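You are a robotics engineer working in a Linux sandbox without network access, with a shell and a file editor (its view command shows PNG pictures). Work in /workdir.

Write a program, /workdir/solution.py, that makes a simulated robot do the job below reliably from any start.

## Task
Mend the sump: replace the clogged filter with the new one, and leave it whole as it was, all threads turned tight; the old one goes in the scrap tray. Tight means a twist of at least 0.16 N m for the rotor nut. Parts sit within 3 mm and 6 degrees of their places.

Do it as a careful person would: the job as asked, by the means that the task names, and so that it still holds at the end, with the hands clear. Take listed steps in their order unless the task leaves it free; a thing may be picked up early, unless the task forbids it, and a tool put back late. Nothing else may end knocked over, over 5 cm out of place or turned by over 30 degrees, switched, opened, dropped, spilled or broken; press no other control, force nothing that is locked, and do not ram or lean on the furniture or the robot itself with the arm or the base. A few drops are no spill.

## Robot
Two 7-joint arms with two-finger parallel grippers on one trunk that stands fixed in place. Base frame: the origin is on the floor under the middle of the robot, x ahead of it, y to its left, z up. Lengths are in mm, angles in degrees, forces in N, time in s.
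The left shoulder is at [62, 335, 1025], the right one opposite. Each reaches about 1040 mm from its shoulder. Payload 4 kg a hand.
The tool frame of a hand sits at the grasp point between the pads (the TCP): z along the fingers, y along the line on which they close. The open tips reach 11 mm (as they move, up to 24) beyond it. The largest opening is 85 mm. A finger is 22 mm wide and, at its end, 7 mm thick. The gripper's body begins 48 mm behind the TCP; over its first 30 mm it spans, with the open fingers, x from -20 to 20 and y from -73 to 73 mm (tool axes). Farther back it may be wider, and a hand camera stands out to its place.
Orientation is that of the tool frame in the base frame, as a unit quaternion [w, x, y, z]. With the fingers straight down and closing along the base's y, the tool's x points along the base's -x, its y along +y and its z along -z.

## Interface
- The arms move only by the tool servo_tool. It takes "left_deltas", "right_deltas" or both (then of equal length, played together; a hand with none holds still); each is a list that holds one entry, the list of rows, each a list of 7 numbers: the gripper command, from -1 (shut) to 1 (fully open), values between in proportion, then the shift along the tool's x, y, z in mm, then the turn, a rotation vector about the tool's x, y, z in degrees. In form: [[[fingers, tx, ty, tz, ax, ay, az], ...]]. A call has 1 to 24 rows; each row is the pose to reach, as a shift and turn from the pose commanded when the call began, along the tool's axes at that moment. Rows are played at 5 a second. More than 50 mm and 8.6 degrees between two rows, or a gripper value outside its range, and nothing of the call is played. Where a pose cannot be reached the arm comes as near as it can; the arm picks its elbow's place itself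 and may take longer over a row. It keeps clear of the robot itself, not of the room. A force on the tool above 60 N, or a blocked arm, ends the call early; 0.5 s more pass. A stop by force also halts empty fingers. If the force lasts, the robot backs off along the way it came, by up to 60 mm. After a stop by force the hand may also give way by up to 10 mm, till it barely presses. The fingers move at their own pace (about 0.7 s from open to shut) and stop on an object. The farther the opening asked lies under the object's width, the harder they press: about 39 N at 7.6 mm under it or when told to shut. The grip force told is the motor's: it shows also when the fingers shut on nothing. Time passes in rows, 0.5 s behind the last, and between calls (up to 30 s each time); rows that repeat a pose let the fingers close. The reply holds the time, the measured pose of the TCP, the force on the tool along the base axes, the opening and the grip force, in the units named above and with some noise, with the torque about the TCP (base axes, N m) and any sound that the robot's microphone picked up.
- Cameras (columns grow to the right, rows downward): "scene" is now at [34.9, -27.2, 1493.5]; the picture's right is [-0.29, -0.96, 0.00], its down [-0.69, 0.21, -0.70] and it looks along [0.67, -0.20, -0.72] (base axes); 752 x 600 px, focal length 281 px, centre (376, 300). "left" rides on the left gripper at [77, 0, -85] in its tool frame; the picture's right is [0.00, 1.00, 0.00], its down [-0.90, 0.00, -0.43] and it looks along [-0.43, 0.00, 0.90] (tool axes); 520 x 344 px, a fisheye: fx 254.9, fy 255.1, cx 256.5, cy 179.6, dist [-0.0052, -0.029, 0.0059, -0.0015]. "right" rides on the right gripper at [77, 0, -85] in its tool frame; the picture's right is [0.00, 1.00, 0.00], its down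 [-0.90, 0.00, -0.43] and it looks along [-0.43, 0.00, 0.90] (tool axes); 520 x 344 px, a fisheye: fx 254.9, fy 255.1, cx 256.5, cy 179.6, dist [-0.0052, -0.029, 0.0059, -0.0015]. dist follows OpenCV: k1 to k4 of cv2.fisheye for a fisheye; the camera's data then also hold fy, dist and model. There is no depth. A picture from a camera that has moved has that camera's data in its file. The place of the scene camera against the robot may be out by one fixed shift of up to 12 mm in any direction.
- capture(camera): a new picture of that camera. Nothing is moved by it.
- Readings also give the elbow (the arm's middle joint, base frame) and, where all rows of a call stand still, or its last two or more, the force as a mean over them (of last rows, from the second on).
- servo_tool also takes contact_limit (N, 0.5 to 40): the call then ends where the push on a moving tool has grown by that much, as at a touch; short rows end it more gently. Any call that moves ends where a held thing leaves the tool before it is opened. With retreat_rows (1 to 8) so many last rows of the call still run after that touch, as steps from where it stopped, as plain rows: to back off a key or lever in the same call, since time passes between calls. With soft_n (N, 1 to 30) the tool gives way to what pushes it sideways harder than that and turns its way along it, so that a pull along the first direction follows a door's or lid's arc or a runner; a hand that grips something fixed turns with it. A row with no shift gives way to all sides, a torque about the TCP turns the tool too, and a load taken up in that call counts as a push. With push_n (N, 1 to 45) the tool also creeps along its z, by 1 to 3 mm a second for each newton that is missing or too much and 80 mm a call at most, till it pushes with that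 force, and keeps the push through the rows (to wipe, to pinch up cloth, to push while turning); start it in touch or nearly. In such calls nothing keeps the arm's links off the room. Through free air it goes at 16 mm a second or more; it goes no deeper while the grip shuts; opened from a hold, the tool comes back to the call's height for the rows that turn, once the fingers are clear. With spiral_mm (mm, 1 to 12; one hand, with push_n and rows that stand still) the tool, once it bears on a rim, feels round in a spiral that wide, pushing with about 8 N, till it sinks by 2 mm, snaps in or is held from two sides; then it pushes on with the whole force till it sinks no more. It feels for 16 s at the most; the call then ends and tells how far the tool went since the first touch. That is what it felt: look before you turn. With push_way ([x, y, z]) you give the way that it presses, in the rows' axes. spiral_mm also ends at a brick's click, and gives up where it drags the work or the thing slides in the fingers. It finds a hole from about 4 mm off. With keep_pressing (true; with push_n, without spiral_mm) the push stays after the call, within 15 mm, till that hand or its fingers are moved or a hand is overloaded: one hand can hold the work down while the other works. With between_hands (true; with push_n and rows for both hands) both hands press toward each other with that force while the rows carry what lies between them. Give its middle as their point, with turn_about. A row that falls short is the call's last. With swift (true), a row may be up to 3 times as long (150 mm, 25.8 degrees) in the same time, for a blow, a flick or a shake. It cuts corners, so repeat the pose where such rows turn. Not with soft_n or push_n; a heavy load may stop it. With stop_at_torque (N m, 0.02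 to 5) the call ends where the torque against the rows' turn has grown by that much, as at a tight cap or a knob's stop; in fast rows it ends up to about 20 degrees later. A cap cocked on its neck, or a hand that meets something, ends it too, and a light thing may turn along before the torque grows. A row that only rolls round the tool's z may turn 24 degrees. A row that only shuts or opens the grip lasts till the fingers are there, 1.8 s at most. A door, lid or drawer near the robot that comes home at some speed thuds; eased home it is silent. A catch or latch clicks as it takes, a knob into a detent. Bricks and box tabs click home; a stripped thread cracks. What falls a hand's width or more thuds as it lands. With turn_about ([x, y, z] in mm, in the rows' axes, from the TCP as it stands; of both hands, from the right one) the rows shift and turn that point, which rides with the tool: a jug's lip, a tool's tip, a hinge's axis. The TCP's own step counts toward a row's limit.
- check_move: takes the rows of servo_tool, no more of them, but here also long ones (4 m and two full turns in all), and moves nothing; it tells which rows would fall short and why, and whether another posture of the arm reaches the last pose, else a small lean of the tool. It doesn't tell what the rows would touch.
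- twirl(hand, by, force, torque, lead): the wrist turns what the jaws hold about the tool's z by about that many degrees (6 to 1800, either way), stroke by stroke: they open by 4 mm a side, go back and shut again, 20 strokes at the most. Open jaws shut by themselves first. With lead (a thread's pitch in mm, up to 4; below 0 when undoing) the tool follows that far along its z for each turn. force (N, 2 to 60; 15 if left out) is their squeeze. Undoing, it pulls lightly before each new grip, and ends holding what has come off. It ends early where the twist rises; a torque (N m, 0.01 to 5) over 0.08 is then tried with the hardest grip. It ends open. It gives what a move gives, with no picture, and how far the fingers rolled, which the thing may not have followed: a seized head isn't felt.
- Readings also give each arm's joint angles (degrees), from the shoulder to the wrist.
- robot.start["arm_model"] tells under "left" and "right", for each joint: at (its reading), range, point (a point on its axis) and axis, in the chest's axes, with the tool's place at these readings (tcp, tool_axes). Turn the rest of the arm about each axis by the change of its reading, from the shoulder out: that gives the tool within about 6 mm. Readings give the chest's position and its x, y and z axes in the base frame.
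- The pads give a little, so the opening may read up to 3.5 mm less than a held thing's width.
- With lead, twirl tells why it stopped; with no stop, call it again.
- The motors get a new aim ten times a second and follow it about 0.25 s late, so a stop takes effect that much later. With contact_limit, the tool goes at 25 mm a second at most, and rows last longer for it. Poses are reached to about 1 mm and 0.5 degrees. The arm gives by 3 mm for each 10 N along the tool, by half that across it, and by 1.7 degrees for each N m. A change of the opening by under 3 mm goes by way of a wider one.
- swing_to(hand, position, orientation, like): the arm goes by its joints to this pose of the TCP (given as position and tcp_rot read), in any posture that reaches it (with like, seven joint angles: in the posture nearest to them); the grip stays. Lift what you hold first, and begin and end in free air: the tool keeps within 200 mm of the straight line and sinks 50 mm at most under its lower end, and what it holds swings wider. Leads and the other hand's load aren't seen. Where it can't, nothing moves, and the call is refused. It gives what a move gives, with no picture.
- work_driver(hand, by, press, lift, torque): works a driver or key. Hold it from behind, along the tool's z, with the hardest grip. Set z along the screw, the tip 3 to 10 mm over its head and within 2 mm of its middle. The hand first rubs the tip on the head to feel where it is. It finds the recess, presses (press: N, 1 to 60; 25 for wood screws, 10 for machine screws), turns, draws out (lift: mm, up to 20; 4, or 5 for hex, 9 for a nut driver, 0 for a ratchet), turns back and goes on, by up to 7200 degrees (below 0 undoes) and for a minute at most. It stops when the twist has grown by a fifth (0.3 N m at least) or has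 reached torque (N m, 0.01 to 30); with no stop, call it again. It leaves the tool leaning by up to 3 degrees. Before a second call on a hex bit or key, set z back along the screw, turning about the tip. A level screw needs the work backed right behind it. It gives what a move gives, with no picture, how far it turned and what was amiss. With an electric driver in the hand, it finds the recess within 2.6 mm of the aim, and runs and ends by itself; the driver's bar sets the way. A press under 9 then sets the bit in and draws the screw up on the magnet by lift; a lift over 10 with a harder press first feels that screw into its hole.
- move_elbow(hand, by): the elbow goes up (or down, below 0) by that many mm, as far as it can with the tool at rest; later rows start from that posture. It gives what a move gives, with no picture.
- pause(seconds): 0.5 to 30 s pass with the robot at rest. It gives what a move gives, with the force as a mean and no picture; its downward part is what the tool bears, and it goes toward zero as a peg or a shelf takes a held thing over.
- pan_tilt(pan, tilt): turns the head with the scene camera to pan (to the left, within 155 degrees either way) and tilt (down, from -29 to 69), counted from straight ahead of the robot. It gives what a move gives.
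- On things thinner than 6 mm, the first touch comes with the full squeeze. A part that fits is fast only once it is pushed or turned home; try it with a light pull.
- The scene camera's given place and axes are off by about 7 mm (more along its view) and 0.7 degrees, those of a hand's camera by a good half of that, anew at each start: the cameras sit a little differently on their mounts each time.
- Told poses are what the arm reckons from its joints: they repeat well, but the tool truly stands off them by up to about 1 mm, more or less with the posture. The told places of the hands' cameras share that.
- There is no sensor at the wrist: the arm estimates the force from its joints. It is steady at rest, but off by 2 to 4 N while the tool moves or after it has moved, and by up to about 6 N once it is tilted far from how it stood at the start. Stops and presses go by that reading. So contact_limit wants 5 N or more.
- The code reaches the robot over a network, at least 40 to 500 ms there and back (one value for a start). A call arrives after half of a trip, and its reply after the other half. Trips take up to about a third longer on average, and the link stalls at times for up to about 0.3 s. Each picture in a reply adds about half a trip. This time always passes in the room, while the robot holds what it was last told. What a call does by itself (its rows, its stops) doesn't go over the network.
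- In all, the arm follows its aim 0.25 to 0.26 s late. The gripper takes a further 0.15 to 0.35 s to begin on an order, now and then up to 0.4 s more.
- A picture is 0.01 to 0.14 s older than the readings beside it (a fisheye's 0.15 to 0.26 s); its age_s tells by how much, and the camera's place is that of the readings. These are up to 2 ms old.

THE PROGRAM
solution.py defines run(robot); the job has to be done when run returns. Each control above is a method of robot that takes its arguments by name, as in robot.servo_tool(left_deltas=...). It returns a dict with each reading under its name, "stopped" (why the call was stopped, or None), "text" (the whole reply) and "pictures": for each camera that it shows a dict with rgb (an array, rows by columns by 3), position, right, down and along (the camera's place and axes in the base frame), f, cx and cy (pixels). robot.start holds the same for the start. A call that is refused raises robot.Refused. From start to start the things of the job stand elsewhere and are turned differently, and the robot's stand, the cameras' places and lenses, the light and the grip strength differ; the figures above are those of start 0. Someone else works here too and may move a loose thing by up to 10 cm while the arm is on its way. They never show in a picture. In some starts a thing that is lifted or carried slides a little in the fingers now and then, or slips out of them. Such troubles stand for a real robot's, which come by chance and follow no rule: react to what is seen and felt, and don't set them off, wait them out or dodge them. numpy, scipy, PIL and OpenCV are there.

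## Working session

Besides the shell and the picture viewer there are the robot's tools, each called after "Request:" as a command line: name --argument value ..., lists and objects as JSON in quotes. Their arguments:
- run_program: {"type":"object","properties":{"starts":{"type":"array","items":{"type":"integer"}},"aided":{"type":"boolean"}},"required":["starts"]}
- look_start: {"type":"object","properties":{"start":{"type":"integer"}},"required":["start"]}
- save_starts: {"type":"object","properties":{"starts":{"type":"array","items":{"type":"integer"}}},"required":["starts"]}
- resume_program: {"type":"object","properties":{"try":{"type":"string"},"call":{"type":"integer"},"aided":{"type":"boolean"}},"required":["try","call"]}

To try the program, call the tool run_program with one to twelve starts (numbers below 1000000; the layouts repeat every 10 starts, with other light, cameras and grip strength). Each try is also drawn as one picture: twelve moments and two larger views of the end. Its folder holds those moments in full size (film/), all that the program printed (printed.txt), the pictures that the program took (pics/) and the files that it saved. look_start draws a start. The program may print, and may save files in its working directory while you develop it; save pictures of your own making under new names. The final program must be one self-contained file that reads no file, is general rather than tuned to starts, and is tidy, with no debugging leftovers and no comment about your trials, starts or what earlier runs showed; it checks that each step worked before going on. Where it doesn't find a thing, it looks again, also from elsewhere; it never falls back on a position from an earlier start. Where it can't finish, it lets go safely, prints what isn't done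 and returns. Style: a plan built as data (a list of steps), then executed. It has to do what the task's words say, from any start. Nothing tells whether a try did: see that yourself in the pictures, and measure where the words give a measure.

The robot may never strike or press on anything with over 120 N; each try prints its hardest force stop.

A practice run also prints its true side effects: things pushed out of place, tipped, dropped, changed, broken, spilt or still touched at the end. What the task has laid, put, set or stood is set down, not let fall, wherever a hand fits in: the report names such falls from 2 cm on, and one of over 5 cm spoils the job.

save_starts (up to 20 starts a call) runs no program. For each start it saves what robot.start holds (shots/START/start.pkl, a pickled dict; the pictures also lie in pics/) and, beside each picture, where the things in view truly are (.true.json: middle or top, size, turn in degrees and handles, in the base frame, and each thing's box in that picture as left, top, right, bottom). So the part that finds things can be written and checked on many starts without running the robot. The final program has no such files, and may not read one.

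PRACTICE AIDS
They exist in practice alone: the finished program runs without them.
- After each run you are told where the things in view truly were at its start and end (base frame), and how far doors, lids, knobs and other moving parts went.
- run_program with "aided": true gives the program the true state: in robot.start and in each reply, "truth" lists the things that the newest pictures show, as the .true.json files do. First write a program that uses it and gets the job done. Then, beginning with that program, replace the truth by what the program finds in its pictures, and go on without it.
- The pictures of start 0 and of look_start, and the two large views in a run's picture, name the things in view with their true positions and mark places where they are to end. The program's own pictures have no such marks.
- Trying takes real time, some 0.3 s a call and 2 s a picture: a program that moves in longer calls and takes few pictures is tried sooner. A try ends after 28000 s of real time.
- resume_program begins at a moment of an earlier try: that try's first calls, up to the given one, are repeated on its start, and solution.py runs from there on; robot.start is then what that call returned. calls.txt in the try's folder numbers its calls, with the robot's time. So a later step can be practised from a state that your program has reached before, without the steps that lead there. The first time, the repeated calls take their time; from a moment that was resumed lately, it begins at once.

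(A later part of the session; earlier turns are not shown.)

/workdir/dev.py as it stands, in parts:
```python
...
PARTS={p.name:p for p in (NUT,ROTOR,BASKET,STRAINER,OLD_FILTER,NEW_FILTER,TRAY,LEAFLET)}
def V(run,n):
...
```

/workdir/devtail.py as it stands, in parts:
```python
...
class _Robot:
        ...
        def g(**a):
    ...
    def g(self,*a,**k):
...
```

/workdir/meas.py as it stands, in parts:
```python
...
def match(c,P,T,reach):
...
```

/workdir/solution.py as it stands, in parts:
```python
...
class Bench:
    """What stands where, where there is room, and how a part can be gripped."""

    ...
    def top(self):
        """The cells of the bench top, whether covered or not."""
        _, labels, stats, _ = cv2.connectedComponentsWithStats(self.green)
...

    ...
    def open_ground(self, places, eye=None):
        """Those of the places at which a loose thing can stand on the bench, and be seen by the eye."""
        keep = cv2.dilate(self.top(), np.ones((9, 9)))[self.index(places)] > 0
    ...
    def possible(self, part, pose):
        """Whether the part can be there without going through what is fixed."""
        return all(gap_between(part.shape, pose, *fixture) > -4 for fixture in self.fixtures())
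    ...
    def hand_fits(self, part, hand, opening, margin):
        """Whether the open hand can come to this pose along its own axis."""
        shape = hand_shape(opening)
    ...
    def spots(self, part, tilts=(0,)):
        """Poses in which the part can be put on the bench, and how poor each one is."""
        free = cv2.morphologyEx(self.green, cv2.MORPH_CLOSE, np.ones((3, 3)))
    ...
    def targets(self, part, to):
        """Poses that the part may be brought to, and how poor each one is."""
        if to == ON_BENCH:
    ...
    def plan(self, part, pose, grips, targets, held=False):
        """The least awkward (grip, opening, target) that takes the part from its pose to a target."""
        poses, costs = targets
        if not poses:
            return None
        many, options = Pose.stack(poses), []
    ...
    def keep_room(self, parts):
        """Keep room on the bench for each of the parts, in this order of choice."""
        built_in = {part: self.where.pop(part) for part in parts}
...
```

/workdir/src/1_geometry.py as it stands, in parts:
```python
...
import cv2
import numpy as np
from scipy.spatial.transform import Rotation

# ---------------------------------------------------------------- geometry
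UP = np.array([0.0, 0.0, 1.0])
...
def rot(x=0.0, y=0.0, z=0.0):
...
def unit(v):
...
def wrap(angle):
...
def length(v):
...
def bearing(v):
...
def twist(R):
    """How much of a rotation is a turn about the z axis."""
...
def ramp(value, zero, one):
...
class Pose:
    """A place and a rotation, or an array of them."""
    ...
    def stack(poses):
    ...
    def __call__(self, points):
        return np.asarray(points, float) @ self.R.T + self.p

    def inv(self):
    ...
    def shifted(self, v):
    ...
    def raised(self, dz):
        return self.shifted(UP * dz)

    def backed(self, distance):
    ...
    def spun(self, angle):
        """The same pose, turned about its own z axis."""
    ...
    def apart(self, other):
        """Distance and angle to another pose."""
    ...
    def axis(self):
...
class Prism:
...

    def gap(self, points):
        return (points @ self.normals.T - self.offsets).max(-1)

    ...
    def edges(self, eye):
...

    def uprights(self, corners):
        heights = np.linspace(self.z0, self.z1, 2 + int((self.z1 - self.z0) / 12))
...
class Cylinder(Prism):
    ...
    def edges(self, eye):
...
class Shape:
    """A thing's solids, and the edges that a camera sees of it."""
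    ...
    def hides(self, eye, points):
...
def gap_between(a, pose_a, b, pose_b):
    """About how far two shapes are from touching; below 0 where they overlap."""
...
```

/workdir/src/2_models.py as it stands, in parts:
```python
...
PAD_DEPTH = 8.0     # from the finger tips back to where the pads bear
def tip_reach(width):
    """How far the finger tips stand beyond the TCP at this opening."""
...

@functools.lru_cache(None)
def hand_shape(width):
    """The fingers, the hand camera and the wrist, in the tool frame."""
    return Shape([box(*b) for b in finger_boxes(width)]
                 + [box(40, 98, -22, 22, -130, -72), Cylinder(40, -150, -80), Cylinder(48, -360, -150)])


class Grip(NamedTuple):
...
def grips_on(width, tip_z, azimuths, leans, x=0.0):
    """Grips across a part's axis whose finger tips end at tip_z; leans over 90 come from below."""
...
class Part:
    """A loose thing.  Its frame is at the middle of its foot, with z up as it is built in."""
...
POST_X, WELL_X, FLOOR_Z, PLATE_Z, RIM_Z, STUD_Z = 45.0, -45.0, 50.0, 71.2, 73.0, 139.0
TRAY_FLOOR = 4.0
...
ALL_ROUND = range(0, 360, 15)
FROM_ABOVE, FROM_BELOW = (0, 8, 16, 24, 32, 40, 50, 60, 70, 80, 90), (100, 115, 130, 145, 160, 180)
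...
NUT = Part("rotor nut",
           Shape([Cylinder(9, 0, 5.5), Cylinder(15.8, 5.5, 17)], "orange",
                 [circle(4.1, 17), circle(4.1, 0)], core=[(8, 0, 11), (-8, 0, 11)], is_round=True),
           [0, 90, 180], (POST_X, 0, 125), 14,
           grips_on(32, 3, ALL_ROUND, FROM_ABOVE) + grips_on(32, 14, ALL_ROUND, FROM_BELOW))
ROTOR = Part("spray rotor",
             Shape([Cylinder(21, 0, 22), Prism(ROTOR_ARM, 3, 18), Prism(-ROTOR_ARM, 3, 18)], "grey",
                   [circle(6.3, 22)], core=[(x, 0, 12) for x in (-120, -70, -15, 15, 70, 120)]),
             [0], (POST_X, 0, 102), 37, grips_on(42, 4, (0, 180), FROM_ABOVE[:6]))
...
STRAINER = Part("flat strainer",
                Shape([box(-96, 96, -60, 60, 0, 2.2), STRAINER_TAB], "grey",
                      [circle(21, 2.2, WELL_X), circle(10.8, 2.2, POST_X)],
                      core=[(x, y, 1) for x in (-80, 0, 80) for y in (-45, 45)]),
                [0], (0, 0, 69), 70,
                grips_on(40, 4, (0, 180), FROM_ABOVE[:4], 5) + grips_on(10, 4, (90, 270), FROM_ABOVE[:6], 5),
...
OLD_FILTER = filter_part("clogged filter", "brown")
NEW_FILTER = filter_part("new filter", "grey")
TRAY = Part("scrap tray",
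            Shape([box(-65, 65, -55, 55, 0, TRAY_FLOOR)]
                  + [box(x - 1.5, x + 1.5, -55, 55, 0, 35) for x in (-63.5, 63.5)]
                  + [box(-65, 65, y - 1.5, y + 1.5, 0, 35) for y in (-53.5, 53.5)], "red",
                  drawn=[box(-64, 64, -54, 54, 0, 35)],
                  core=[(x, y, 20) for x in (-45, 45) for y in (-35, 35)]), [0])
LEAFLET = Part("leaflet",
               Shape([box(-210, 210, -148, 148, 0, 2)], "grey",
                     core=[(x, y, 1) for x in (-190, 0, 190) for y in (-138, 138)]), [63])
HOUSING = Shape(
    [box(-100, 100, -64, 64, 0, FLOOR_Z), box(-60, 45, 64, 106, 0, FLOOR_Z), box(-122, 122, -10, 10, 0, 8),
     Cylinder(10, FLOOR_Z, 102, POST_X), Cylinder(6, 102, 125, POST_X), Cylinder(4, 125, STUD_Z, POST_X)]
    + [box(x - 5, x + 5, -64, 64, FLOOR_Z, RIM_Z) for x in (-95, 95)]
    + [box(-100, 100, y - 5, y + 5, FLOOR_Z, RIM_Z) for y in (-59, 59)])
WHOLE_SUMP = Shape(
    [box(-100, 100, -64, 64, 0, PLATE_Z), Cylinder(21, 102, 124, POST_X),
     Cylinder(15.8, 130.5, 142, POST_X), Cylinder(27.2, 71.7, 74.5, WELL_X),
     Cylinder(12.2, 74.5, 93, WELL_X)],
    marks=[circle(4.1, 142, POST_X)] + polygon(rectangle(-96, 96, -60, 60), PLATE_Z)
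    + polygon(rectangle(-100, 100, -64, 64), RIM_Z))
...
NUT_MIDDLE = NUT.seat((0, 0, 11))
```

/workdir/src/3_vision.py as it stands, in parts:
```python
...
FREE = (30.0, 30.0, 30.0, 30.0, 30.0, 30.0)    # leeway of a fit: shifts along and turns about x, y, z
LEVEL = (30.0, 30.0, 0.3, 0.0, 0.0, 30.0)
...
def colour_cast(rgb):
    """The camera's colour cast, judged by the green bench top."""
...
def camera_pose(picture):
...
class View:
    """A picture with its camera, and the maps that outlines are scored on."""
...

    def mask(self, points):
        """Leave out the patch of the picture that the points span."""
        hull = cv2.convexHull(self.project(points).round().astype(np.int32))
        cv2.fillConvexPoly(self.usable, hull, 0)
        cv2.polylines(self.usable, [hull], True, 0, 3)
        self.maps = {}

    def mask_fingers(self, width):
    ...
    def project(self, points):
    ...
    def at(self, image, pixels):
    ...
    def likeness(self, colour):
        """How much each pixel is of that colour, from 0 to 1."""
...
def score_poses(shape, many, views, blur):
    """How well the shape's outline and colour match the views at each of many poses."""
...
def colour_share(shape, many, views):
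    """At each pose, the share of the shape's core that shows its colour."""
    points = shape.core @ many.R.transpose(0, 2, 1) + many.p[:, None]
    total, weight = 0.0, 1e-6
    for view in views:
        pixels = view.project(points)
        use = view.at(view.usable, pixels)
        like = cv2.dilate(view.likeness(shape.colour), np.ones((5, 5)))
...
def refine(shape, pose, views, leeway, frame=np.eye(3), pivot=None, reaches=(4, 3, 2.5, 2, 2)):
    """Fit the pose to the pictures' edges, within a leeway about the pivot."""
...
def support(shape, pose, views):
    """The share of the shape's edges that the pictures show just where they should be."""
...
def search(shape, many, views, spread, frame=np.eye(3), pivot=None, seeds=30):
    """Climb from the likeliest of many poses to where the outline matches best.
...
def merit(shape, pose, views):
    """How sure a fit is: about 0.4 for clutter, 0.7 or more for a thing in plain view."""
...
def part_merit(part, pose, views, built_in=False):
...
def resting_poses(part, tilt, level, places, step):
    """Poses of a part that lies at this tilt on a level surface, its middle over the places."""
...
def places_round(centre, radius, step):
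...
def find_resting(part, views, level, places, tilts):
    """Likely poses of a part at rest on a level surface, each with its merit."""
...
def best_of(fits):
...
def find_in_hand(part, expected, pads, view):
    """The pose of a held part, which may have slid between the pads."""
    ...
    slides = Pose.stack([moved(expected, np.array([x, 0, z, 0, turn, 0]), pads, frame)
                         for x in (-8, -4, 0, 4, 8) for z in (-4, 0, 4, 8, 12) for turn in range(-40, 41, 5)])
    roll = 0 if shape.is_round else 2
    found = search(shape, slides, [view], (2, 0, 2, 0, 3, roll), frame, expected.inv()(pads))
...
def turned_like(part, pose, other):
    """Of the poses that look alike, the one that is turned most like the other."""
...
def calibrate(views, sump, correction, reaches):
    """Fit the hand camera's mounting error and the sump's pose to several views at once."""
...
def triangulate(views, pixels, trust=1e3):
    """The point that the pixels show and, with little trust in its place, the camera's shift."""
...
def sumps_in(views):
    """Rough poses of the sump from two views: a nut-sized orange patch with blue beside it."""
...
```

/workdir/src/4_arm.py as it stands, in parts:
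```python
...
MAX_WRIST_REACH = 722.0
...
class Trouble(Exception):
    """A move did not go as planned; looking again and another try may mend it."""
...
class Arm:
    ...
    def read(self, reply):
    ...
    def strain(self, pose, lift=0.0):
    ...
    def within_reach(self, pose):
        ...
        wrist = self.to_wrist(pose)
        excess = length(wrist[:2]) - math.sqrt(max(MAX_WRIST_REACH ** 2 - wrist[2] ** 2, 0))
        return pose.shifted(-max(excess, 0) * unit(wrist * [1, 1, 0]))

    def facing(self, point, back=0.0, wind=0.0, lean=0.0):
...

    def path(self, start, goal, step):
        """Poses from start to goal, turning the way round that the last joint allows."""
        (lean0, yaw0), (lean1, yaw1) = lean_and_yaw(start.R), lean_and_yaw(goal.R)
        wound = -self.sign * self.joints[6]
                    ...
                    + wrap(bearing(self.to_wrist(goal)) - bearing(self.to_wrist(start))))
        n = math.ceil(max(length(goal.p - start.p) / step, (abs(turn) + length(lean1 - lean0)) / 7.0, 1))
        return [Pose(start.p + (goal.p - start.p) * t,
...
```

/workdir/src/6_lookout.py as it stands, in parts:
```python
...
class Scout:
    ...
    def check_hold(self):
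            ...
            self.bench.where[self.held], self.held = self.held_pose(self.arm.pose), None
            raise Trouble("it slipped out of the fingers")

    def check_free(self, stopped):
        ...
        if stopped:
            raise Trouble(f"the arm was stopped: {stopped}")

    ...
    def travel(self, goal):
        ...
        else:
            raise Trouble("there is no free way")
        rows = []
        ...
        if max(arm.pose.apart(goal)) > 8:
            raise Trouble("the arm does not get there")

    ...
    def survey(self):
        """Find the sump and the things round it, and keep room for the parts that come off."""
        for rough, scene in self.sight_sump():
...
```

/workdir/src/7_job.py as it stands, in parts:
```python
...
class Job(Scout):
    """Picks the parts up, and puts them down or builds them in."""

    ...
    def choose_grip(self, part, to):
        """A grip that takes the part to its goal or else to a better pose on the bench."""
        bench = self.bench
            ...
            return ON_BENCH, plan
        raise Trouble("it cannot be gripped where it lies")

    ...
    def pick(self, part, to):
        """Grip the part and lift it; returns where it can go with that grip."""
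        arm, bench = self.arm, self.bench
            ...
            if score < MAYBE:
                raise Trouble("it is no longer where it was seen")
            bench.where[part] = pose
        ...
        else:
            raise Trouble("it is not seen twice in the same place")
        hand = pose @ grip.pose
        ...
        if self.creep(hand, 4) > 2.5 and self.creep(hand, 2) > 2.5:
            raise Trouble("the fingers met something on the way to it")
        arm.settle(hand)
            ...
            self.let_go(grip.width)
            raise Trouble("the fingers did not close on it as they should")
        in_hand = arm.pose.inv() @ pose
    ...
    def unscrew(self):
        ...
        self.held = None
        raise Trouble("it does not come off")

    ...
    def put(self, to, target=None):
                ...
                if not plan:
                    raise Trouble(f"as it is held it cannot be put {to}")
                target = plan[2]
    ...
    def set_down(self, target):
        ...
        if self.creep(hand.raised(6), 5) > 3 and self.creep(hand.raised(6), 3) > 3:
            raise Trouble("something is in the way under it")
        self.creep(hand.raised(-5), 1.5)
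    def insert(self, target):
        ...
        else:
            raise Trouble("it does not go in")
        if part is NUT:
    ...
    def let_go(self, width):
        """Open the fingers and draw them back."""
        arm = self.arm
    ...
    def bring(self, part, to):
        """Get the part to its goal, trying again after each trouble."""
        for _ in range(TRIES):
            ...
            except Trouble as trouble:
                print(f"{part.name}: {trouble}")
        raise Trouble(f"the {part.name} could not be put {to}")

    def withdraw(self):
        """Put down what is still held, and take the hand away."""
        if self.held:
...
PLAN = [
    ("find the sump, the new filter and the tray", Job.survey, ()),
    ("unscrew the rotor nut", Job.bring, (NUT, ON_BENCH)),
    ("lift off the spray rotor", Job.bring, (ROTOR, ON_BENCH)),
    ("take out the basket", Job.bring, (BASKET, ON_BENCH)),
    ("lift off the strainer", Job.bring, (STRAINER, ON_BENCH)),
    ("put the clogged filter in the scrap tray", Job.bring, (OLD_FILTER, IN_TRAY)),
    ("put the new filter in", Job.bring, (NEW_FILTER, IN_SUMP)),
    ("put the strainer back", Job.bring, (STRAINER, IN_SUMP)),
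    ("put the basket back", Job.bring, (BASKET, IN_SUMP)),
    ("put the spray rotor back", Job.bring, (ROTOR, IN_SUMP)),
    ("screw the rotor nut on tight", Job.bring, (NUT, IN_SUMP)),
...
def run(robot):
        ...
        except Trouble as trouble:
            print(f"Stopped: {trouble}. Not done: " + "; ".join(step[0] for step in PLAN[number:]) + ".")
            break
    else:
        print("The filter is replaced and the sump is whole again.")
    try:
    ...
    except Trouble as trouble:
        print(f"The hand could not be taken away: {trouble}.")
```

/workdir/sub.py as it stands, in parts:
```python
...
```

```bash
cd /workdir && cat > t7.py <<'E'
from dev import *
import re,collections
D=collections.defaultdict(list)
for run in ['013_start%d'%s for s in (0,1,2,4,5,6,7,8,9)]:
    L=open(f'runs/{run}/log.txt').read().split('\n')
    for a,b in zip(L,L[1:]):
        if 'PUT in the sump' in b:
            m=re.match(r' *(\d+) +[\d.]+ SEE ([a-z ]+) ',a); part=PARTS[m[2]]; v=V(run,int(m[1])); seat=v.sump@part.seat
            start=seat if part is not ROTOR else v.where[ROTOR]
            out=[]
            for dz in (0,4,8):
                v2=v; s0=start.raised(-dz)   # pretend the seat is lower by dz
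                fits=[refine(part.exposed,s0.raised(h),[v],(2,2,3,2,2,0 if part.shape.is_round else 2)) for h in (0,4,8)]
                p=max(fits,key=lambda p:merit(part.exposed,p,[v]))
                flat=refine(part.exposed,s0,[v],(2,2,.2,0,0,0 if part.shape.is_round else 2))
                out.append('z%+.1f t%.1f m%.2f/%.2f'%(p.p[2]-s0.p[2],p.tilt,merit(part.exposed,p,[v]),merit(part.exposed,flat,[v])))
            D[part.name].append(run[-1]+' '+' | '.join(out))
for k,v in D.items(): print(k); print('\n'.join(v))
E
python3 t7.py
```

```text
new filter
0 z+0.5 t1.2 m0.83/0.83 | z+4.3 t1.2 m0.83/0.59 | z+8.3 t1.2 m0.83/0.52
1 z+1.4 t0.5 m0.90/0.90 | z+4.9 t0.1 m0.90/0.62 | z+8.9 t0.1 m0.90/0.54
2 z+1.4 t1.3 m0.90/0.89 | z+5.4 t1.3 m0.90/0.59 | z+9.3 t1.4 m0.90/0.54
4 z+0.7 t0.9 m0.86/0.86 | z+4.6 t0.9 m0.86/0.59 | z+8.6 t0.9 m0.86/0.53
5 z+1.0 t1.5 m0.90/0.89 | z+4.8 t1.5 m0.90/0.65 | z+8.3 t2.0 m0.90/0.56
6 z+0.9 t0.9 m0.86/0.87 | z+4.7 t0.9 m0.87/0.60 | z+8.7 t0.9 m0.87/0.52
7 z+1.5 t0.2 m0.90/0.90 | z+5.5 t0.2 m0.90/0.55 | z+9.5 t0.2 m0.90/0.53
8 z+0.9 t0.6 m0.88/0.88 | z+4.9 t0.6 m0.88/0.61 | z+8.9 t0.6 m0.88/0.49
9 z+0.6 t0.6 m0.82/0.82 | z+4.5 t0.8 m0.82/0.54 | z+8.5 t0.8 m0.82/0.50
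flat strainer
0 z+0.9 t0.5 m0.66/0.64 | z+4.5 t0.7 m0.66/0.40 | z+8.5 t0.7 m0.66/0.29
1 z+0.6 t0.6 m0.75/0.73 | z+4.5 t0.6 m0.76/0.51 | z+8.5 t0.6 m0.76/0.33
2 z+1.5 t0.3 m0.70/0.65 | z+5.5 t0.3 m0.70/0.37 | z+9.5 t0.3 m0.70/0.24
4 z+0.6 t0.3 m0.66/0.64 | z+4.6 t0.3 m0.66/0.40 | z+8.6 t0.3 m0.66/0.31
5 z+0.3 t0.5 m0.68/0.68 | z+4.2 t0.6 m0.68/0.41 | z+8.2 t0.6 m0.68/0.28
6 z+0.8 t0.5 m0.68/0.67 | z+4.8 t0.5 m0.68/0.41 | z+8.8 t0.5 m0.68/0.28
7 z+0.9 t0.4 m0.64/0.61 | z+4.9 t0.4 m0.64/0.40 | z+8.9 t0.4 m0.64/0.28
8 z+0.9 t0.2 m0.73/0.72 | z+4.9 t0.2 m0.73/0.45 | z+8.9 t0.2 m0.73/0.32
9 z+0.6 t0.2 m0.67/0.68 | z+4.2 t0.5 m0.68/0.43 | z+8.2 t0.5 m0.68/0.36
blue basket
0 z-0.4 t1.4 m1.02/1.02 | z+3.3 t1.4 m1.03/0.89 | z+7.3 t1.4 m1.03/0.68
1 z-0.6 t0.5 m0.99/0.99 | z+3.1 t0.9 m1.00/0.89 | z+7.1 t0.9 m1.00/0.67
2 z-0.4 t0.5 m1.01/1.00 | z+3.3 t1.0 m1.01/0.83 | z+7.3 t1.0 m1.01/0.66
4 z-1.2 t1.0 m1.01/0.99 | z+2.5 t1.4 m1.02/0.92 | z+6.5 t1.4 m1.02/0.75
5 z-0.1 t0.9 m1.03/1.02 | z+3.6 t1.2 m1.03/0.90 | z+7.6 t1.2 m1.03/0.67
6 z-0.4 t0.3 m1.00/0.99 | z+3.3 t0.5 m1.00/0.89 | z+6.9 t0.7 m1.00/0.67
7 z-0.6 t0.9 m0.96/0.95 | z+3.4 t0.9 m0.96/0.80 | z+7.4 t0.9 m0.96/0.62
8 z-0.3 t0.7 m1.00/0.99 | z+3.3 t1.4 m1.01/0.86 | z+7.3 t1.4 m1.01/0.65
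9 z-0.9 t0.8 m1.00/0.98 | z+3.1 t0.8 m1.00/0.88 | z+7.1 t0.8 m1.00/0.70
spray rotor
0 z+0.5 t0.3 m0.77/0.77 | z+4.2 t0.2 m0.77/0.63 | z+8.2 t0.2 m0.77/0.42
1 z+0.5 t0.8 m0.80/0.80 | z+4.5 t0.8 m0.80/0.69 | z+8.0 t0.5 m0.80/0.43
2 z+0.8 t0.3 m0.84/0.83 | z+4.8 t0.3 m0.84/0.65 | z+8.8 t0.3 m0.84/0.35
4 z+0.6 t0.1 m0.80/0.79 | z+4.6 t0.1 m0.80/0.57 | z+8.6 t0.1 m0.80/0.41
5 z+0.4 t0.3 m0.81/0.80 | z+4.4 t0.3 m0.81/0.61 | z+8.1 t0.3 m0.81/0.44
6 z+0.9 t0.2 m0.82/0.82 | z+4.5 t0.3 m0.82/0.64 | z+8.5 t0.3 m0.82/0.38
7 z+1.2 t0.6 m0.85/0.84 | z+5.2 t0.6 m0.85/0.63 | z+8.9 t0.5 m0.84/0.43
8 z+0.4 t0.2 m0.83/0.83 | z+4.4 t0.2 m0.83/0.70 | z+8.4 t0.2 m0.83/0.43
9 z+0.3 t0.2 m0.83/0.83 | z+4.0 t0.2 m0.83/0.64 | z+8.0 t0.2 m0.83/0.40
rotor nut
0 z+0.7 t0.8 m1.04/1.01 | z+4.7 t0.8 m1.04/0.89 | z+8.7 t0.8 m1.04/0.46
1 z+1.1 t0.7 m1.04/1.03 | z+5.1 t0.7 m1.04/0.94 | z+8.4 t0.9 m1.04/0.51
2 z+0.6 t0.1 m0.98/0.97 | z+4.6 t0.1 m0.98/0.81 | z+8.6 t0.1 m0.98/0.47
4 z+1.8 t0.5 m1.00/0.94 | z+5.8 t0.5 m1.00/0.75 | z+7.9 t1.5 m0.99/0.45
5 z+0.8 t0.9 m1.06/1.05 | z+4.1 t0.5 m1.06/0.92 | z+8.1 t0.5 m1.06/0.45
6 z-0.1 t0.4 m1.04/1.03 | z+3.9 t0.4 m1.04/0.95 | z+7.9 t0.4 m1.04/0.70
7 z+0.6 t0.9 m1.02/1.02 | z+4.6 t0.9 m1.02/0.82 | z+8.6 t0.9 m1.02/0.48
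8 z+2.2 t0.9 m1.01/0.97 | z+6.2 t0.9 m1.01/0.75 | z+9.3 t0.9 m1.00/0.51
9 z+0.8 t0.6 m0.98/0.95 | z+4.8 t0.6 m0.98/0.75 | z+8.8 t0.6 m0.98/0.50
```

```bash
cd /workdir && cp -r src src_013 && python3 - <<'E'
from sub import sub
sub(1,'''import numpy as np
''','''import numpy as np
from scipy.ndimage import maximum_filter1d
''')
sub(1,'''        return np.asarray(points, float) @ self.R.T + self.p
''','''        shift = self.p[:, None] if self.p.ndim > 1 else self.p
        return np.asarray(points, float) @ np.swapaxes(self.R, -1, -2) + shift
''')
sub(1,'return self.shifted(UP * dz)','return self.shifted(np.multiply.outer(dz, UP))')
sub(1,'''    def uprights(self, corners):''','''    def filling(self, step):
        low, high = np.r_[self.corners.min(0), self.z0], np.r_[self.corners.max(0), self.z1]
        axes = map(np.linspace, low, high, 2 + ((high - low) // step).astype(int))
        grid = np.stack(np.meshgrid(*axes), -1).reshape(-1, 3)
        return grid[self.gap(grid) < 0.1]

    def uprights(self, corners):''')
sub(1,'''    def gap(self, points):
        return np.min([s.gap''','''    @functools.lru_cache(None)
    def points(self, step):
        """Points all through the thing, at most a step apart."""
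        return np.concatenate([self.hull] + [s.filling(step) for s in self.solids])

    def gap(self, points):
        return np.min([s.gap''')

sub(2,'grips_on(32, 3, ALL_ROUND, FROM_ABOVE)','grips_on(32, 5, ALL_ROUND, FROM_ABOVE)')

sub(3,'''    def mask(self, points):
        """Leave out the patch of the picture that the points span."""
        hull = cv2.convexHull(self.project(points).round().astype(np.int32))
        cv2.fillConvexPoly(self.usable, hull, 0)
        cv2.polylines(self.usable, [hull], True, 0, 3)
        self.maps = {}
''','''    def blank(self, image, points, border):
        """Clear the patch of the image that the points span."""
        hull = cv2.convexHull(self.project(points).round().astype(np.int32))
        cv2.fillConvexPoly(image, hull, 0)
        cv2.polylines(image, [hull], True, 0, 2 * border - 1)

    def mask(self, points, border=2):
        self.blank(self.usable, points, border)
        self.maps = {}
''')
sub(3,'''    points = shape.core @ many.R.transpose(0, 2, 1) + many.p[:, None]
    total, weight = 0.0, 1e-6
    for view in views:
        pixels = view.project(points)
''','''    total, weight = 0.0, 1e-6
    for view in views:
        pixels = view.project(many(shape.core))
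''')
sub(3,'''for z in (-4, 0, 4, 8, 12) for turn in range(-40, 41, 5)])
    roll = 0 if shape.is_round else 2''','''for z in range(-8, 21, 4) for turn in range(-40, 41, 5)])
    roll = 0 if shape.is_round else 3''')

sub(4,'''        excess = length(wrist[:2]) - math.sqrt(max(MAX_WRIST_REACH ** 2 - wrist[2] ** 2, 0))
        return pose.shifted(-max(excess, 0) * unit(wrist * [1, 1, 0]))
''','''        level = wrist * [1, 1, 0]
        excess = length(level) - np.sqrt(np.maximum(MAX_WRIST_REACH ** 2 - wrist[..., 2] ** 2, 0))
        return pose.shifted(-np.maximum(excess, 0)[..., None] * unit(level))
''')
sub(4,'''    def path(self, start, goal, step):
        """Poses from start to goal, turning the way round that the last joint allows."""
''','''    def path(self, start, goal, step, least=1):
        """Poses from start to goal, turning the way round that the last joint allows."""
''')
sub(4,'length(lean1 - lean0)) / 7.0, 1))','length(lean1 - lean0)) / 7.0, least))')
E
cat > src/5_bench.py <<'E'
# ---------------------------------------------------------------- the bench

CELL = 5.0
TALLEST_THING = 62.0
WALL = 1000.0
ON_BENCH, IN_TRAY, IN_SUMP = "on the bench", "in the scrap tray", "in the sump"


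def grown(cells, by):
    return cv2.dilate(cells, cv2.getStructuringElement(cv2.MORPH_ELLIPSE, (2 * round(by / CELL) + 1,) * 2))


def depth_within(cells):
    return CELL * cv2.distanceTransform(cells, cv2.DIST_L2, 5)


def hover(part):
    """The gap that is kept under a carried part."""
    return 12 + 0.06 * part.shape.radius


class Bench:
    """What stands where, where there is room, and how a part can be gripped."""

    def __init__(self, sump, arm):
        self.sump, self.arm, self.level = sump, arm, sump.p[2]
        self.seats = {part: sump @ part.seat for part in (NUT, ROTOR, BASKET, STRAINER, OLD_FILTER)}
        self.where = dict(self.seats)
        self.seats[NEW_FILTER] = self.seats[OLD_FILTER]
        self.kept = {}      # room that is kept for parts still to come off
        self.origin = sump.p[:2] - 900
        x, y = np.mgrid[0:1800:CELL, 0:1800:CELL] + self.origin[:, None, None]
        self.cells = np.dstack([x, y, np.full(x.shape, self.level)])
        self.green = np.zeros(x.shape, np.uint8)        # cells that have ever been seen bare
        self.bare = np.zeros(x.shape, np.uint8)         # and those that were when last seen

    def things(self, but=None):
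        return [(HOUSING, self.sump)] + [(p.shape, pose) for p, pose in self.where.items() if p is not but]

    def fixtures(self):
        return [thing for thing in self.things() if thing[0] in (HOUSING, LEAFLET.shape)]

    def add_view(self, view, held=None):
        """Note where the view shows the bare bench top, and where something unknown covers it."""
        pixels, green = view.project(self.cells), view.likeness("green")
        steep = length(self.cells - view.camera.p) < 2.6 * (view.camera.p[2] - self.level)
        unknown = view.usable & (green < 0.1) & (view.rgb[..., 1] > 40)
        for shape, pose in self.things(held):
            view.blank(unknown, pose(shape.hull), 5)
        self.bare[steep & (view.at(unknown, pixels) > 0)] = 0
        self.bare[steep & (view.at(green * view.usable, pixels) > 0.5)] = 1
        self.green |= self.bare

    def index(self, points):
        cell = np.clip(np.round((points[..., :2] - self.origin) / CELL), 0, len(self.cells) - 1)
        return tuple(np.moveaxis(cell.astype(int), -1, 0))

    def spanned(self, points):
        outline = cv2.convexHull(np.int32(np.c_[self.index(points)[::-1]]))
        return cv2.fillConvexPoly(np.zeros_like(self.green), outline, 1)

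    def footprint(self, shape, pose, border=0.0):
        return grown(self.spanned(pose(shape.hull)), border) > 0

    def top(self):
        """The cells of the bench top, whether covered or not."""
        _, labels, stats, _ = cv2.connectedComponentsWithStats(self.green)
        return self.spanned(self.cells[labels == 1 + stats[1:, cv2.CC_STAT_AREA].argmax()])

    def free(self):
        return cv2.morphologyEx(self.bare, cv2.MORPH_CLOSE, np.ones((4, 4)))

    def relief(self, but=None):
        """How high the known things stand on each cell."""
        heights = np.zeros(self.green.shape, np.float32)
        for shape, pose in self.things(but):
            points = pose(shape.points(4))
            np.maximum.at(heights, self.index(points), np.float32(points[:, 2] - self.level))
        return heights

    def hazards(self, but, low):
        """The relief with a margin, with whatever may stand where the top is not seen, and walls."""
        unseen = self.free() == 0 if low else np.ones(self.green.shape, bool)
        for shape, pose in self.things(but) if low else []:
            unseen[self.footprint(shape, pose, 15)] = False
        robot = self.arm.shoulder + np.array([[0, -400, 0], [0, 400, 0]])
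        room = self.spanned(np.r_[self.cells[self.top() > 0], robot])
        heights = np.maximum(self.relief(but), np.float32(TALLEST_THING * unseen))
        return np.where(depth_within(room) < 30, WALL, grown(heights, 10))

    def rise_needed(self, points, many, heights):
        """How far each of many poses must rise for its points to be above the heights."""
        points = many(points)
        return (heights[self.index(points)] + self.level - points[..., 2]).max(-1)

    def open_ground(self, places, eye=None):
        """Those of the places at which a loose thing can stand on the bench, and be seen by the eye."""
        keep = grown(self.top(), 20)[self.index(places)] > 0
        for shape, pose in self.fixtures():
            points = pose.inv()(np.c_[places, np.full(len(places), self.level + 20)])
            keep &= shape.gap(points) > 5
            if eye is not None:
                keep &= ~shape.hides(pose.inv()(eye), points)
        return places[keep]

    def possible(self, part, pose):
        """Whether the part can be there without going through what is fixed."""
        return all(gap_between(part.shape, pose, *fixture) > -4 for fixture in self.fixtures())

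    def tumbled(self, part, centre, count):
        """Random poses in which a dropped part may have come to rest about the centre."""
        shape, random = part.shape, np.random.default_rng(0)
        if shape.is_round:
            tilts = random.choice(np.r_[np.repeat(part.rests, 30), 0:180:2], count)
        else:
            tilts = random.normal(0, 14, count)
        turns = np.c_[random.uniform(0, 360, count), tilts, random.uniform(0, 360, count)]
        R = Rotation.from_euler("ZXZ", turns, degrees=True).as_matrix()
        p = centre + np.c_[random.normal(0, 55, (count, 2)), np.zeros(count)] - R @ shape.middle
        heights = self.relief(part)
        heights[self.footprint(Shape([Cylinder(10, 0, 1, POST_X)]), self.sump, CELL)] = 0
        for some in np.array_split(np.arange(count), 20):
            p[some, 2] += self.rise_needed(shape.hull[::3], Pose(p[some], R[some]), heights)
        if part in self.seats:
            some = np.flatnonzero(abs(tilts) < 30)[:count // 10]
            pivot = np.array([POST_X * (part is STRAINER), 0, 0])
            p[some] = (self.seats[part](pivot) - R[some] @ pivot
                       + np.outer(random.uniform(0, part.entry, len(some)), UP))
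        return Pose(p, R)

    def height(self, shape, pose):
        return pose(shape.hull)[:, 2].min() - self.level

    def clearance(self, shape, pose, but=None):
        """The least gap between the shape and the bench with what stands on it."""
        return min(self.height(shape, pose), *(gap_between(shape, pose, *t) for t in self.things(but)))

    def place_of(self, part, pose):
        """Where the part is at rest in this pose; None if it is nowhere proper."""
        if part in self.seats:
            x, y, z = self.seats[part].inv()(pose.p)
            turned = abs(wrap(pose.yaw - self.sump.yaw)) if part is STRAINER else 0
            if math.hypot(x, y) < 4 and -4 < z < (12 if part is NUT else 3) and max(pose.tilt, turned) < 4:
                return IN_SUMP
            x, y, z = self.where.get(TRAY, self.sump).inv()(pose(part.shape.middle))
            if abs(x) < 55 and abs(y) < 45 and z < 45:
                return IN_TRAY
        flat = min(abs(pose.tilt - tilt) for tilt in part.rests) < 4
        return ON_BENCH if flat and self.height(part.shape, pose) < 3 else None

    def hand_fits(self, part, hand, opening, margin):
        """Whether the open hand can come to this pose along its own axis."""
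        return all(self.clearance(hand_shape(opening), hand.backed(back), part) >= least
                   for back, least in ((0, 0.5), (7, margin), (25, margin), (45, margin)))

    def room_for(self, part):
        """For each cell, how far it is to anything but bare bench top."""
        free = self.free()
        for shape, pose in self.things(part) + [(p.shape, s) for p, s in self.kept.items() if p is not part]:
            if self.height(shape, pose) < 10:
                free[self.footprint(shape, pose)] = 0
        return depth_within(free)

    def spots(self, part, tilt=0):
        """Poses in which the part can be put on the bench, and how poor each one is."""
        shape, room, inside = part.shape, self.room_for(part), depth_within(self.top())
        places = self.cells[::3, ::3][room[::3, ::3] > 20][:, :2]
        reach = length(places - self.arm.shoulder[:2])
        many = resting_poses(part, tilt, self.level, places[(reach > 380) & (reach < 780)], 15.0)
        corners = map(np.linspace, shape.hull.min(0), shape.hull.max(0), (7, 5, 2))
        under = self.index(many(list(itertools.product(*corners))))
        margin, outward = room[under].min(1), many.p - self.arm.shoulder
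        reach = length(outward[:, :2])
        cost = (-np.minimum(margin, 35) - 0.4 * np.minimum(inside[under].min(1), 160 if shape.is_round else 90)
                + 0.12 * np.maximum(0, reach - 590) + 0.2 * np.maximum(0, reach - 680)
                + 0.05 * length(many.p - self.seats[part].p))
        if not shape.is_round:
            cost += 12 * abs(np.sin(np.radians(many.yaw - bearing(outward))))
        any_turn = shape.is_round and not tilt
        best = np.argsort(cost)
        best = best[margin[best] >= 10][:120 if any_turn else 1200]
        choices = list(itertools.product(best, ALL_ROUND if any_turn else [0]))
        return [many[i].spun(spin) for i, spin in choices], np.array([cost[i] for i, _ in choices])

    def targets(self, part, to):
        """Poses that the part may be brought to, and how poor each one is."""
        if to == ON_BENCH:
            return self.spots(part)
        place = self.seats[part] if to == IN_SUMP else self.where[TRAY].raised(TRAY_FLOOR)
        poses = [place.spun(spin) for spin in (ALL_ROUND if part.shape.is_round else [0])]
        return poses, np.zeros(len(poses))

    def lift_from(self, part, pose):
        """How far the part must rise from this pose to be free."""
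        seat = self.seats[part]
        if length((pose.p - seat.p)[:2]) < 20:
            return max(seat.p[2] + part.entry + 8 - pose.p[2], 10)
        return hover(part)

    def plan(self, part, pose, grips, targets):
        """The least awkward (grip, opening, target) that takes the part from its pose to a target.

        With no pose, the part is in the hand already.
        """
        poses, costs = targets
        if not poses:
            return None
        many, options = Pose.stack(poses), []
        for grip in grips:
            here = self.arm.strain(pose @ grip.pose, max(self.lift_from(part, pose), 40)) if pose else 0.0
            if np.isfinite(here):
                there = costs + self.arm.strain(many @ grip.pose, max(self.lift_from(part, poses[0]), 40))
                if np.isfinite(there.min()):
                    options.append((here + there.min(), grip, there))
        options.sort(key=lambda option: option[0])
        for play, margin in ((16, 6), (9, 2)):
            for _, grip, there in options:
                opening = round(grip.width + play)
                if not pose or (gap_between(hand_shape(opening), grip.pose, part.shape, Pose()) > 0.5
                                and self.hand_fits(part, pose @ grip.pose, opening, margin)):
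                    for i in np.argsort(there)[:40]:
                        if np.isfinite(there[i]) and self.hand_fits(part, poses[i] @ grip.pose, opening, margin):
                            return grip, opening, poses[i]
        return None

    def keep_room(self, parts):
        """Keep room on the bench for each of the parts, in this order of choice."""
        built_in = {part: self.where.pop(part) for part in parts}
        for part in parts:
            plan = self.plan(part, self.seats[part], part.grips, self.spots(part))
            if plan:
                self.kept[part] = plan[2]
        self.where.update(built_in)


E
cat > src/6_mover.py <<'E'
# ---------------------------------------------------------------- getting about

TOUCH = 7.0             # the push that ends a careful move
LEG = 120.0             # how far a part is carried between two looks
DETOURS = list(itertools.product((-220, -150, -90, -45, 45, 90, 150, 220), ((0, 0.4), (0.2, 0.8), (0.6, 1))))


class Mover:
    """Moves the working hand, and what it holds, clear of everything."""

    arm = bench = held = grip = None

    def held_pose(self, hand):
        return hand @ self.grip.pose.inv()

    def check_hold(self, stopped=None):
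        if self.held and (self.arm.width < self.grip.width - 6 or "left the tool" in (stopped or "")):
            self.bench.where[self.held], self.held = self.held_pose(self.arm.pose), None
            raise Trouble("it slipped out of the fingers")

    def check_free(self, stopped):
        self.check_hold(stopped)
        if stopped:
            raise Trouble(f"the arm was stopped: {stopped}")

    def feel(self, goal, step):
        """Move till the goal or a touch that repeats; returns how far short the hand stays."""
        short = math.inf
        for _ in range(4):
            stopped = self.arm.move(goal, step, contact_limit=TOUCH)
            self.check_hold(stopped)
            before, short = short, length(goal.p - self.arm.pose.p)
            if not stopped or before - short < 1.5:
                break
        return short

    def body(self):
        """Points all through the hand and what it holds, in the tool frame."""
        if not self.held:
            return np.r_[hand_shape(85).points(13), hand_shape(20).points(13)]
        return np.r_[hand_shape(round(self.grip.width)).points(13),
                     self.grip.pose.inv()(self.held.shape.points(13))]

    def route(self, goal, heights, aside=0.0, between=(0.2, 0.8)):
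        """Poses on the way to the goal, each as low as the heights allow."""
        arm, start, body = self.arm, self.arm.pose, self.body()
        span = (goal.p - start.p) * [1, 1, 0]
        corners = np.outer([0, *between, 1], span) + np.outer([0, aside, aside, 0], np.cross(UP, unit(span)))
        along = np.r_[0, np.cumsum(length(np.diff(corners, axis=0)) + 1e-6)]
        way = Pose.stack([start] + arm.path(start, goal, math.inf, along[-1] / (10 if self.held else 25)))
        for k in (0, 1):
            way.p[:, k] = start.p[k] + np.interp(np.linspace(0, along[-1], len(way.p)), along, corners[:, k])
        for _ in range(2):
            z = way.p[:, 2] + self.bench.rise_needed(body, way, heights)
            z = maximum_filter1d(z, 3) + (hover(self.held) if self.held else 10)
            z[0], z[-1] = max(z[0], start.p[2]), max(z[-1], goal.p[2])
            if not self.held:
                z = np.minimum(np.maximum.accumulate(z), np.maximum.accumulate(z[::-1])[::-1])
            if z.max() > self.bench.level + WALL:
                return None
            way = arm.within_reach(way.raised(z - way.p[:, 2]))
        return way

    def drop(self, way):
        return self.held_pose(way)(self.held.shape.hull)[..., 2].min(1) - self.bench.level

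    def safest_route(self, goal, heights):
        """The way on which the held part stays lowest, and farthest from the bench's edges."""
        inside = depth_within(self.bench.top())

        def risk(way):
            exposure = (10 + self.drop(way)) * (1 + 3 * ramp(inside[self.bench.index(way.p)], 200, 40))
            return length(np.diff(way.p, axis=0)) @ exposure[1:]

        detours = DETOURS if length((goal.p - self.arm.pose.p)[:2]) > 70 else []
        ways = [self.route(goal, heights, *detour) for detour in [()] + detours]
        return min(filter(None, ways), key=risk, default=None)

    def travel(self, goal, opening=None, leg=math.inf):
        """Go to the goal, or stop at a low point after the length of a leg."""
        arm, step = self.arm, 10.5 if self.held else 28
        heights = self.bench.hazards(self.held, low=bool(self.held))
        way = self.safest_route(goal, heights) if self.held else self.route(goal, heights)
        if not way:
            raise Trouble("there is no free way")
        poses = [way[i] for i in range(len(way.p))] + [goal]
        if self.held:
            gone = np.r_[0, np.cumsum(length(np.diff(way.p[:, :2], axis=0)))]
            halts = np.flatnonzero((gone > leg) & (gone < gone[-1] - 50) & (self.drop(way) < hover(self.held) + 5))
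            poses = poses[:halts[0] + 1] if len(halts) else poses
        if arm.pose.apart(poses[0])[0] > 2:
            self.check_free(arm.move(poses[0], 5, contact_limit=25))
        if opening:
            arm.opening = opening
        rows = [row for a, b in zip(poses, poses[1:])
                for row in arm.path(a, b, step if b is not goal else min(step, 12))]
        self.check_free(arm.play(rows + rows[-1:]))
        if max(arm.pose.apart(poses[-1])) > 8:
            raise Trouble("the arm does not get there")


E
rm src/6_lookout.py src/7_job.py
cat > src/7_scout.py <<'E'
# ---------------------------------------------------------------- finding things

MAYBE, SURE, CERTAIN = 0.5, 0.64, 0.8      # merits of a fit
AS_EXPECTED = 0.14                         # added for a thing that is just where it should be
SURVEY_VIEWS = [(190, 0, 0), (70, -90, 0), (70, -90, 28), (70, 0, 28), (70, 90, 28), (70, 90, 0), (60, 0, 0)]


class Scout(Mover):
    """Finds things with the camera of the working hand."""

    def __init__(self, robot):
        self.robot = robot
        self.arms = [Arm(robot, side) for side in ("left", "right")]
        self.casts = {name: colour_cast(np.asarray(picture["rgb"]))
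                      for name, picture in robot.start["pictures"].items()}
        self.mounts = {arm: arm.pose.inv() @ camera_pose(robot.start["pictures"][arm.side])
                       for arm in self.arms}
        self.correction = Pose()

    def capture(self, camera):
        return View(self.robot.capture(camera=camera)["pictures"][camera], self.casts[camera])

    def snap(self, arm=None):
        """Take a picture, and bring what is known up to date with it."""
        arm = arm or self.arm
        view = self.capture(arm.side)
        view.camera = view.told @ self.correction
        view.hand = arm.pose = view.told @ self.mounts[arm].inv()
        view.mask_fingers(arm.width)
        if self.held:
            self.refit_grip(view)
            view.mask(self.held_pose(view.hand)(self.held.shape.hull), 6)
        if self.bench:
            self.follow_moved(view)
            self.bench.add_view(view, self.held)
        return view

    def refit_grip(self, view):
        """See whether the held part has slid in the fingers."""
        expected = self.held_pose(view.hand)
        pads = view.hand([0, 0, tip_reach(self.grip.width) - PAD_DEPTH])
        pose = find_in_hand(self.held, expected, pads, view)
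        shift, turn = expected.apart(pose)
        if shift > 1.8 or turn > 2.2:
            self.grip = self.grip._replace(pose=pose.inv() @ view.hand)

    def follow_moved(self, view):
        """Where the view shows bare bench top in the place of a thing, look for it round about."""
        bench, bare = self.bench, cv2.erode(view.likeness("green") * view.usable, np.ones((3, 3))) > 0.5
        for part, pose in list(bench.where.items()):
            if (part not in (self.held, LEAFLET) and bench.place_of(part, pose) == ON_BENCH
                    and view.at(bare, view.project(pose(part.shape.core))).any()):
                score, found = self.find_on_bench(part, [view], pose.p, 130, part.rests[:1])
                if score > CERTAIN:
                    bench.where[part] = turned_like(part, found, pose)

    def look_at(self, point, wind=0.0):
        """A view of the point from above; None where the hand has no room for it."""
        heights = self.bench.hazards(self.held, low=False)
        for back in range(130, 300, 20):
            hand = self.arm.facing(point, back, wind)
            if self.bench.rise_needed(self.body(), hand, heights) < -20:
                self.travel(hand, None if self.held else 85)
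                return self.snap()
        return None

    def sight_sump(self):
        """Rough poses of the sump, from high views in which an orange nut lies by a blue basket."""
        pan = self.robot.start["head pan, tilt"][0]
        for turn, outward in ((0, 18), (30, 0), (-30, 35), (0, -10)):
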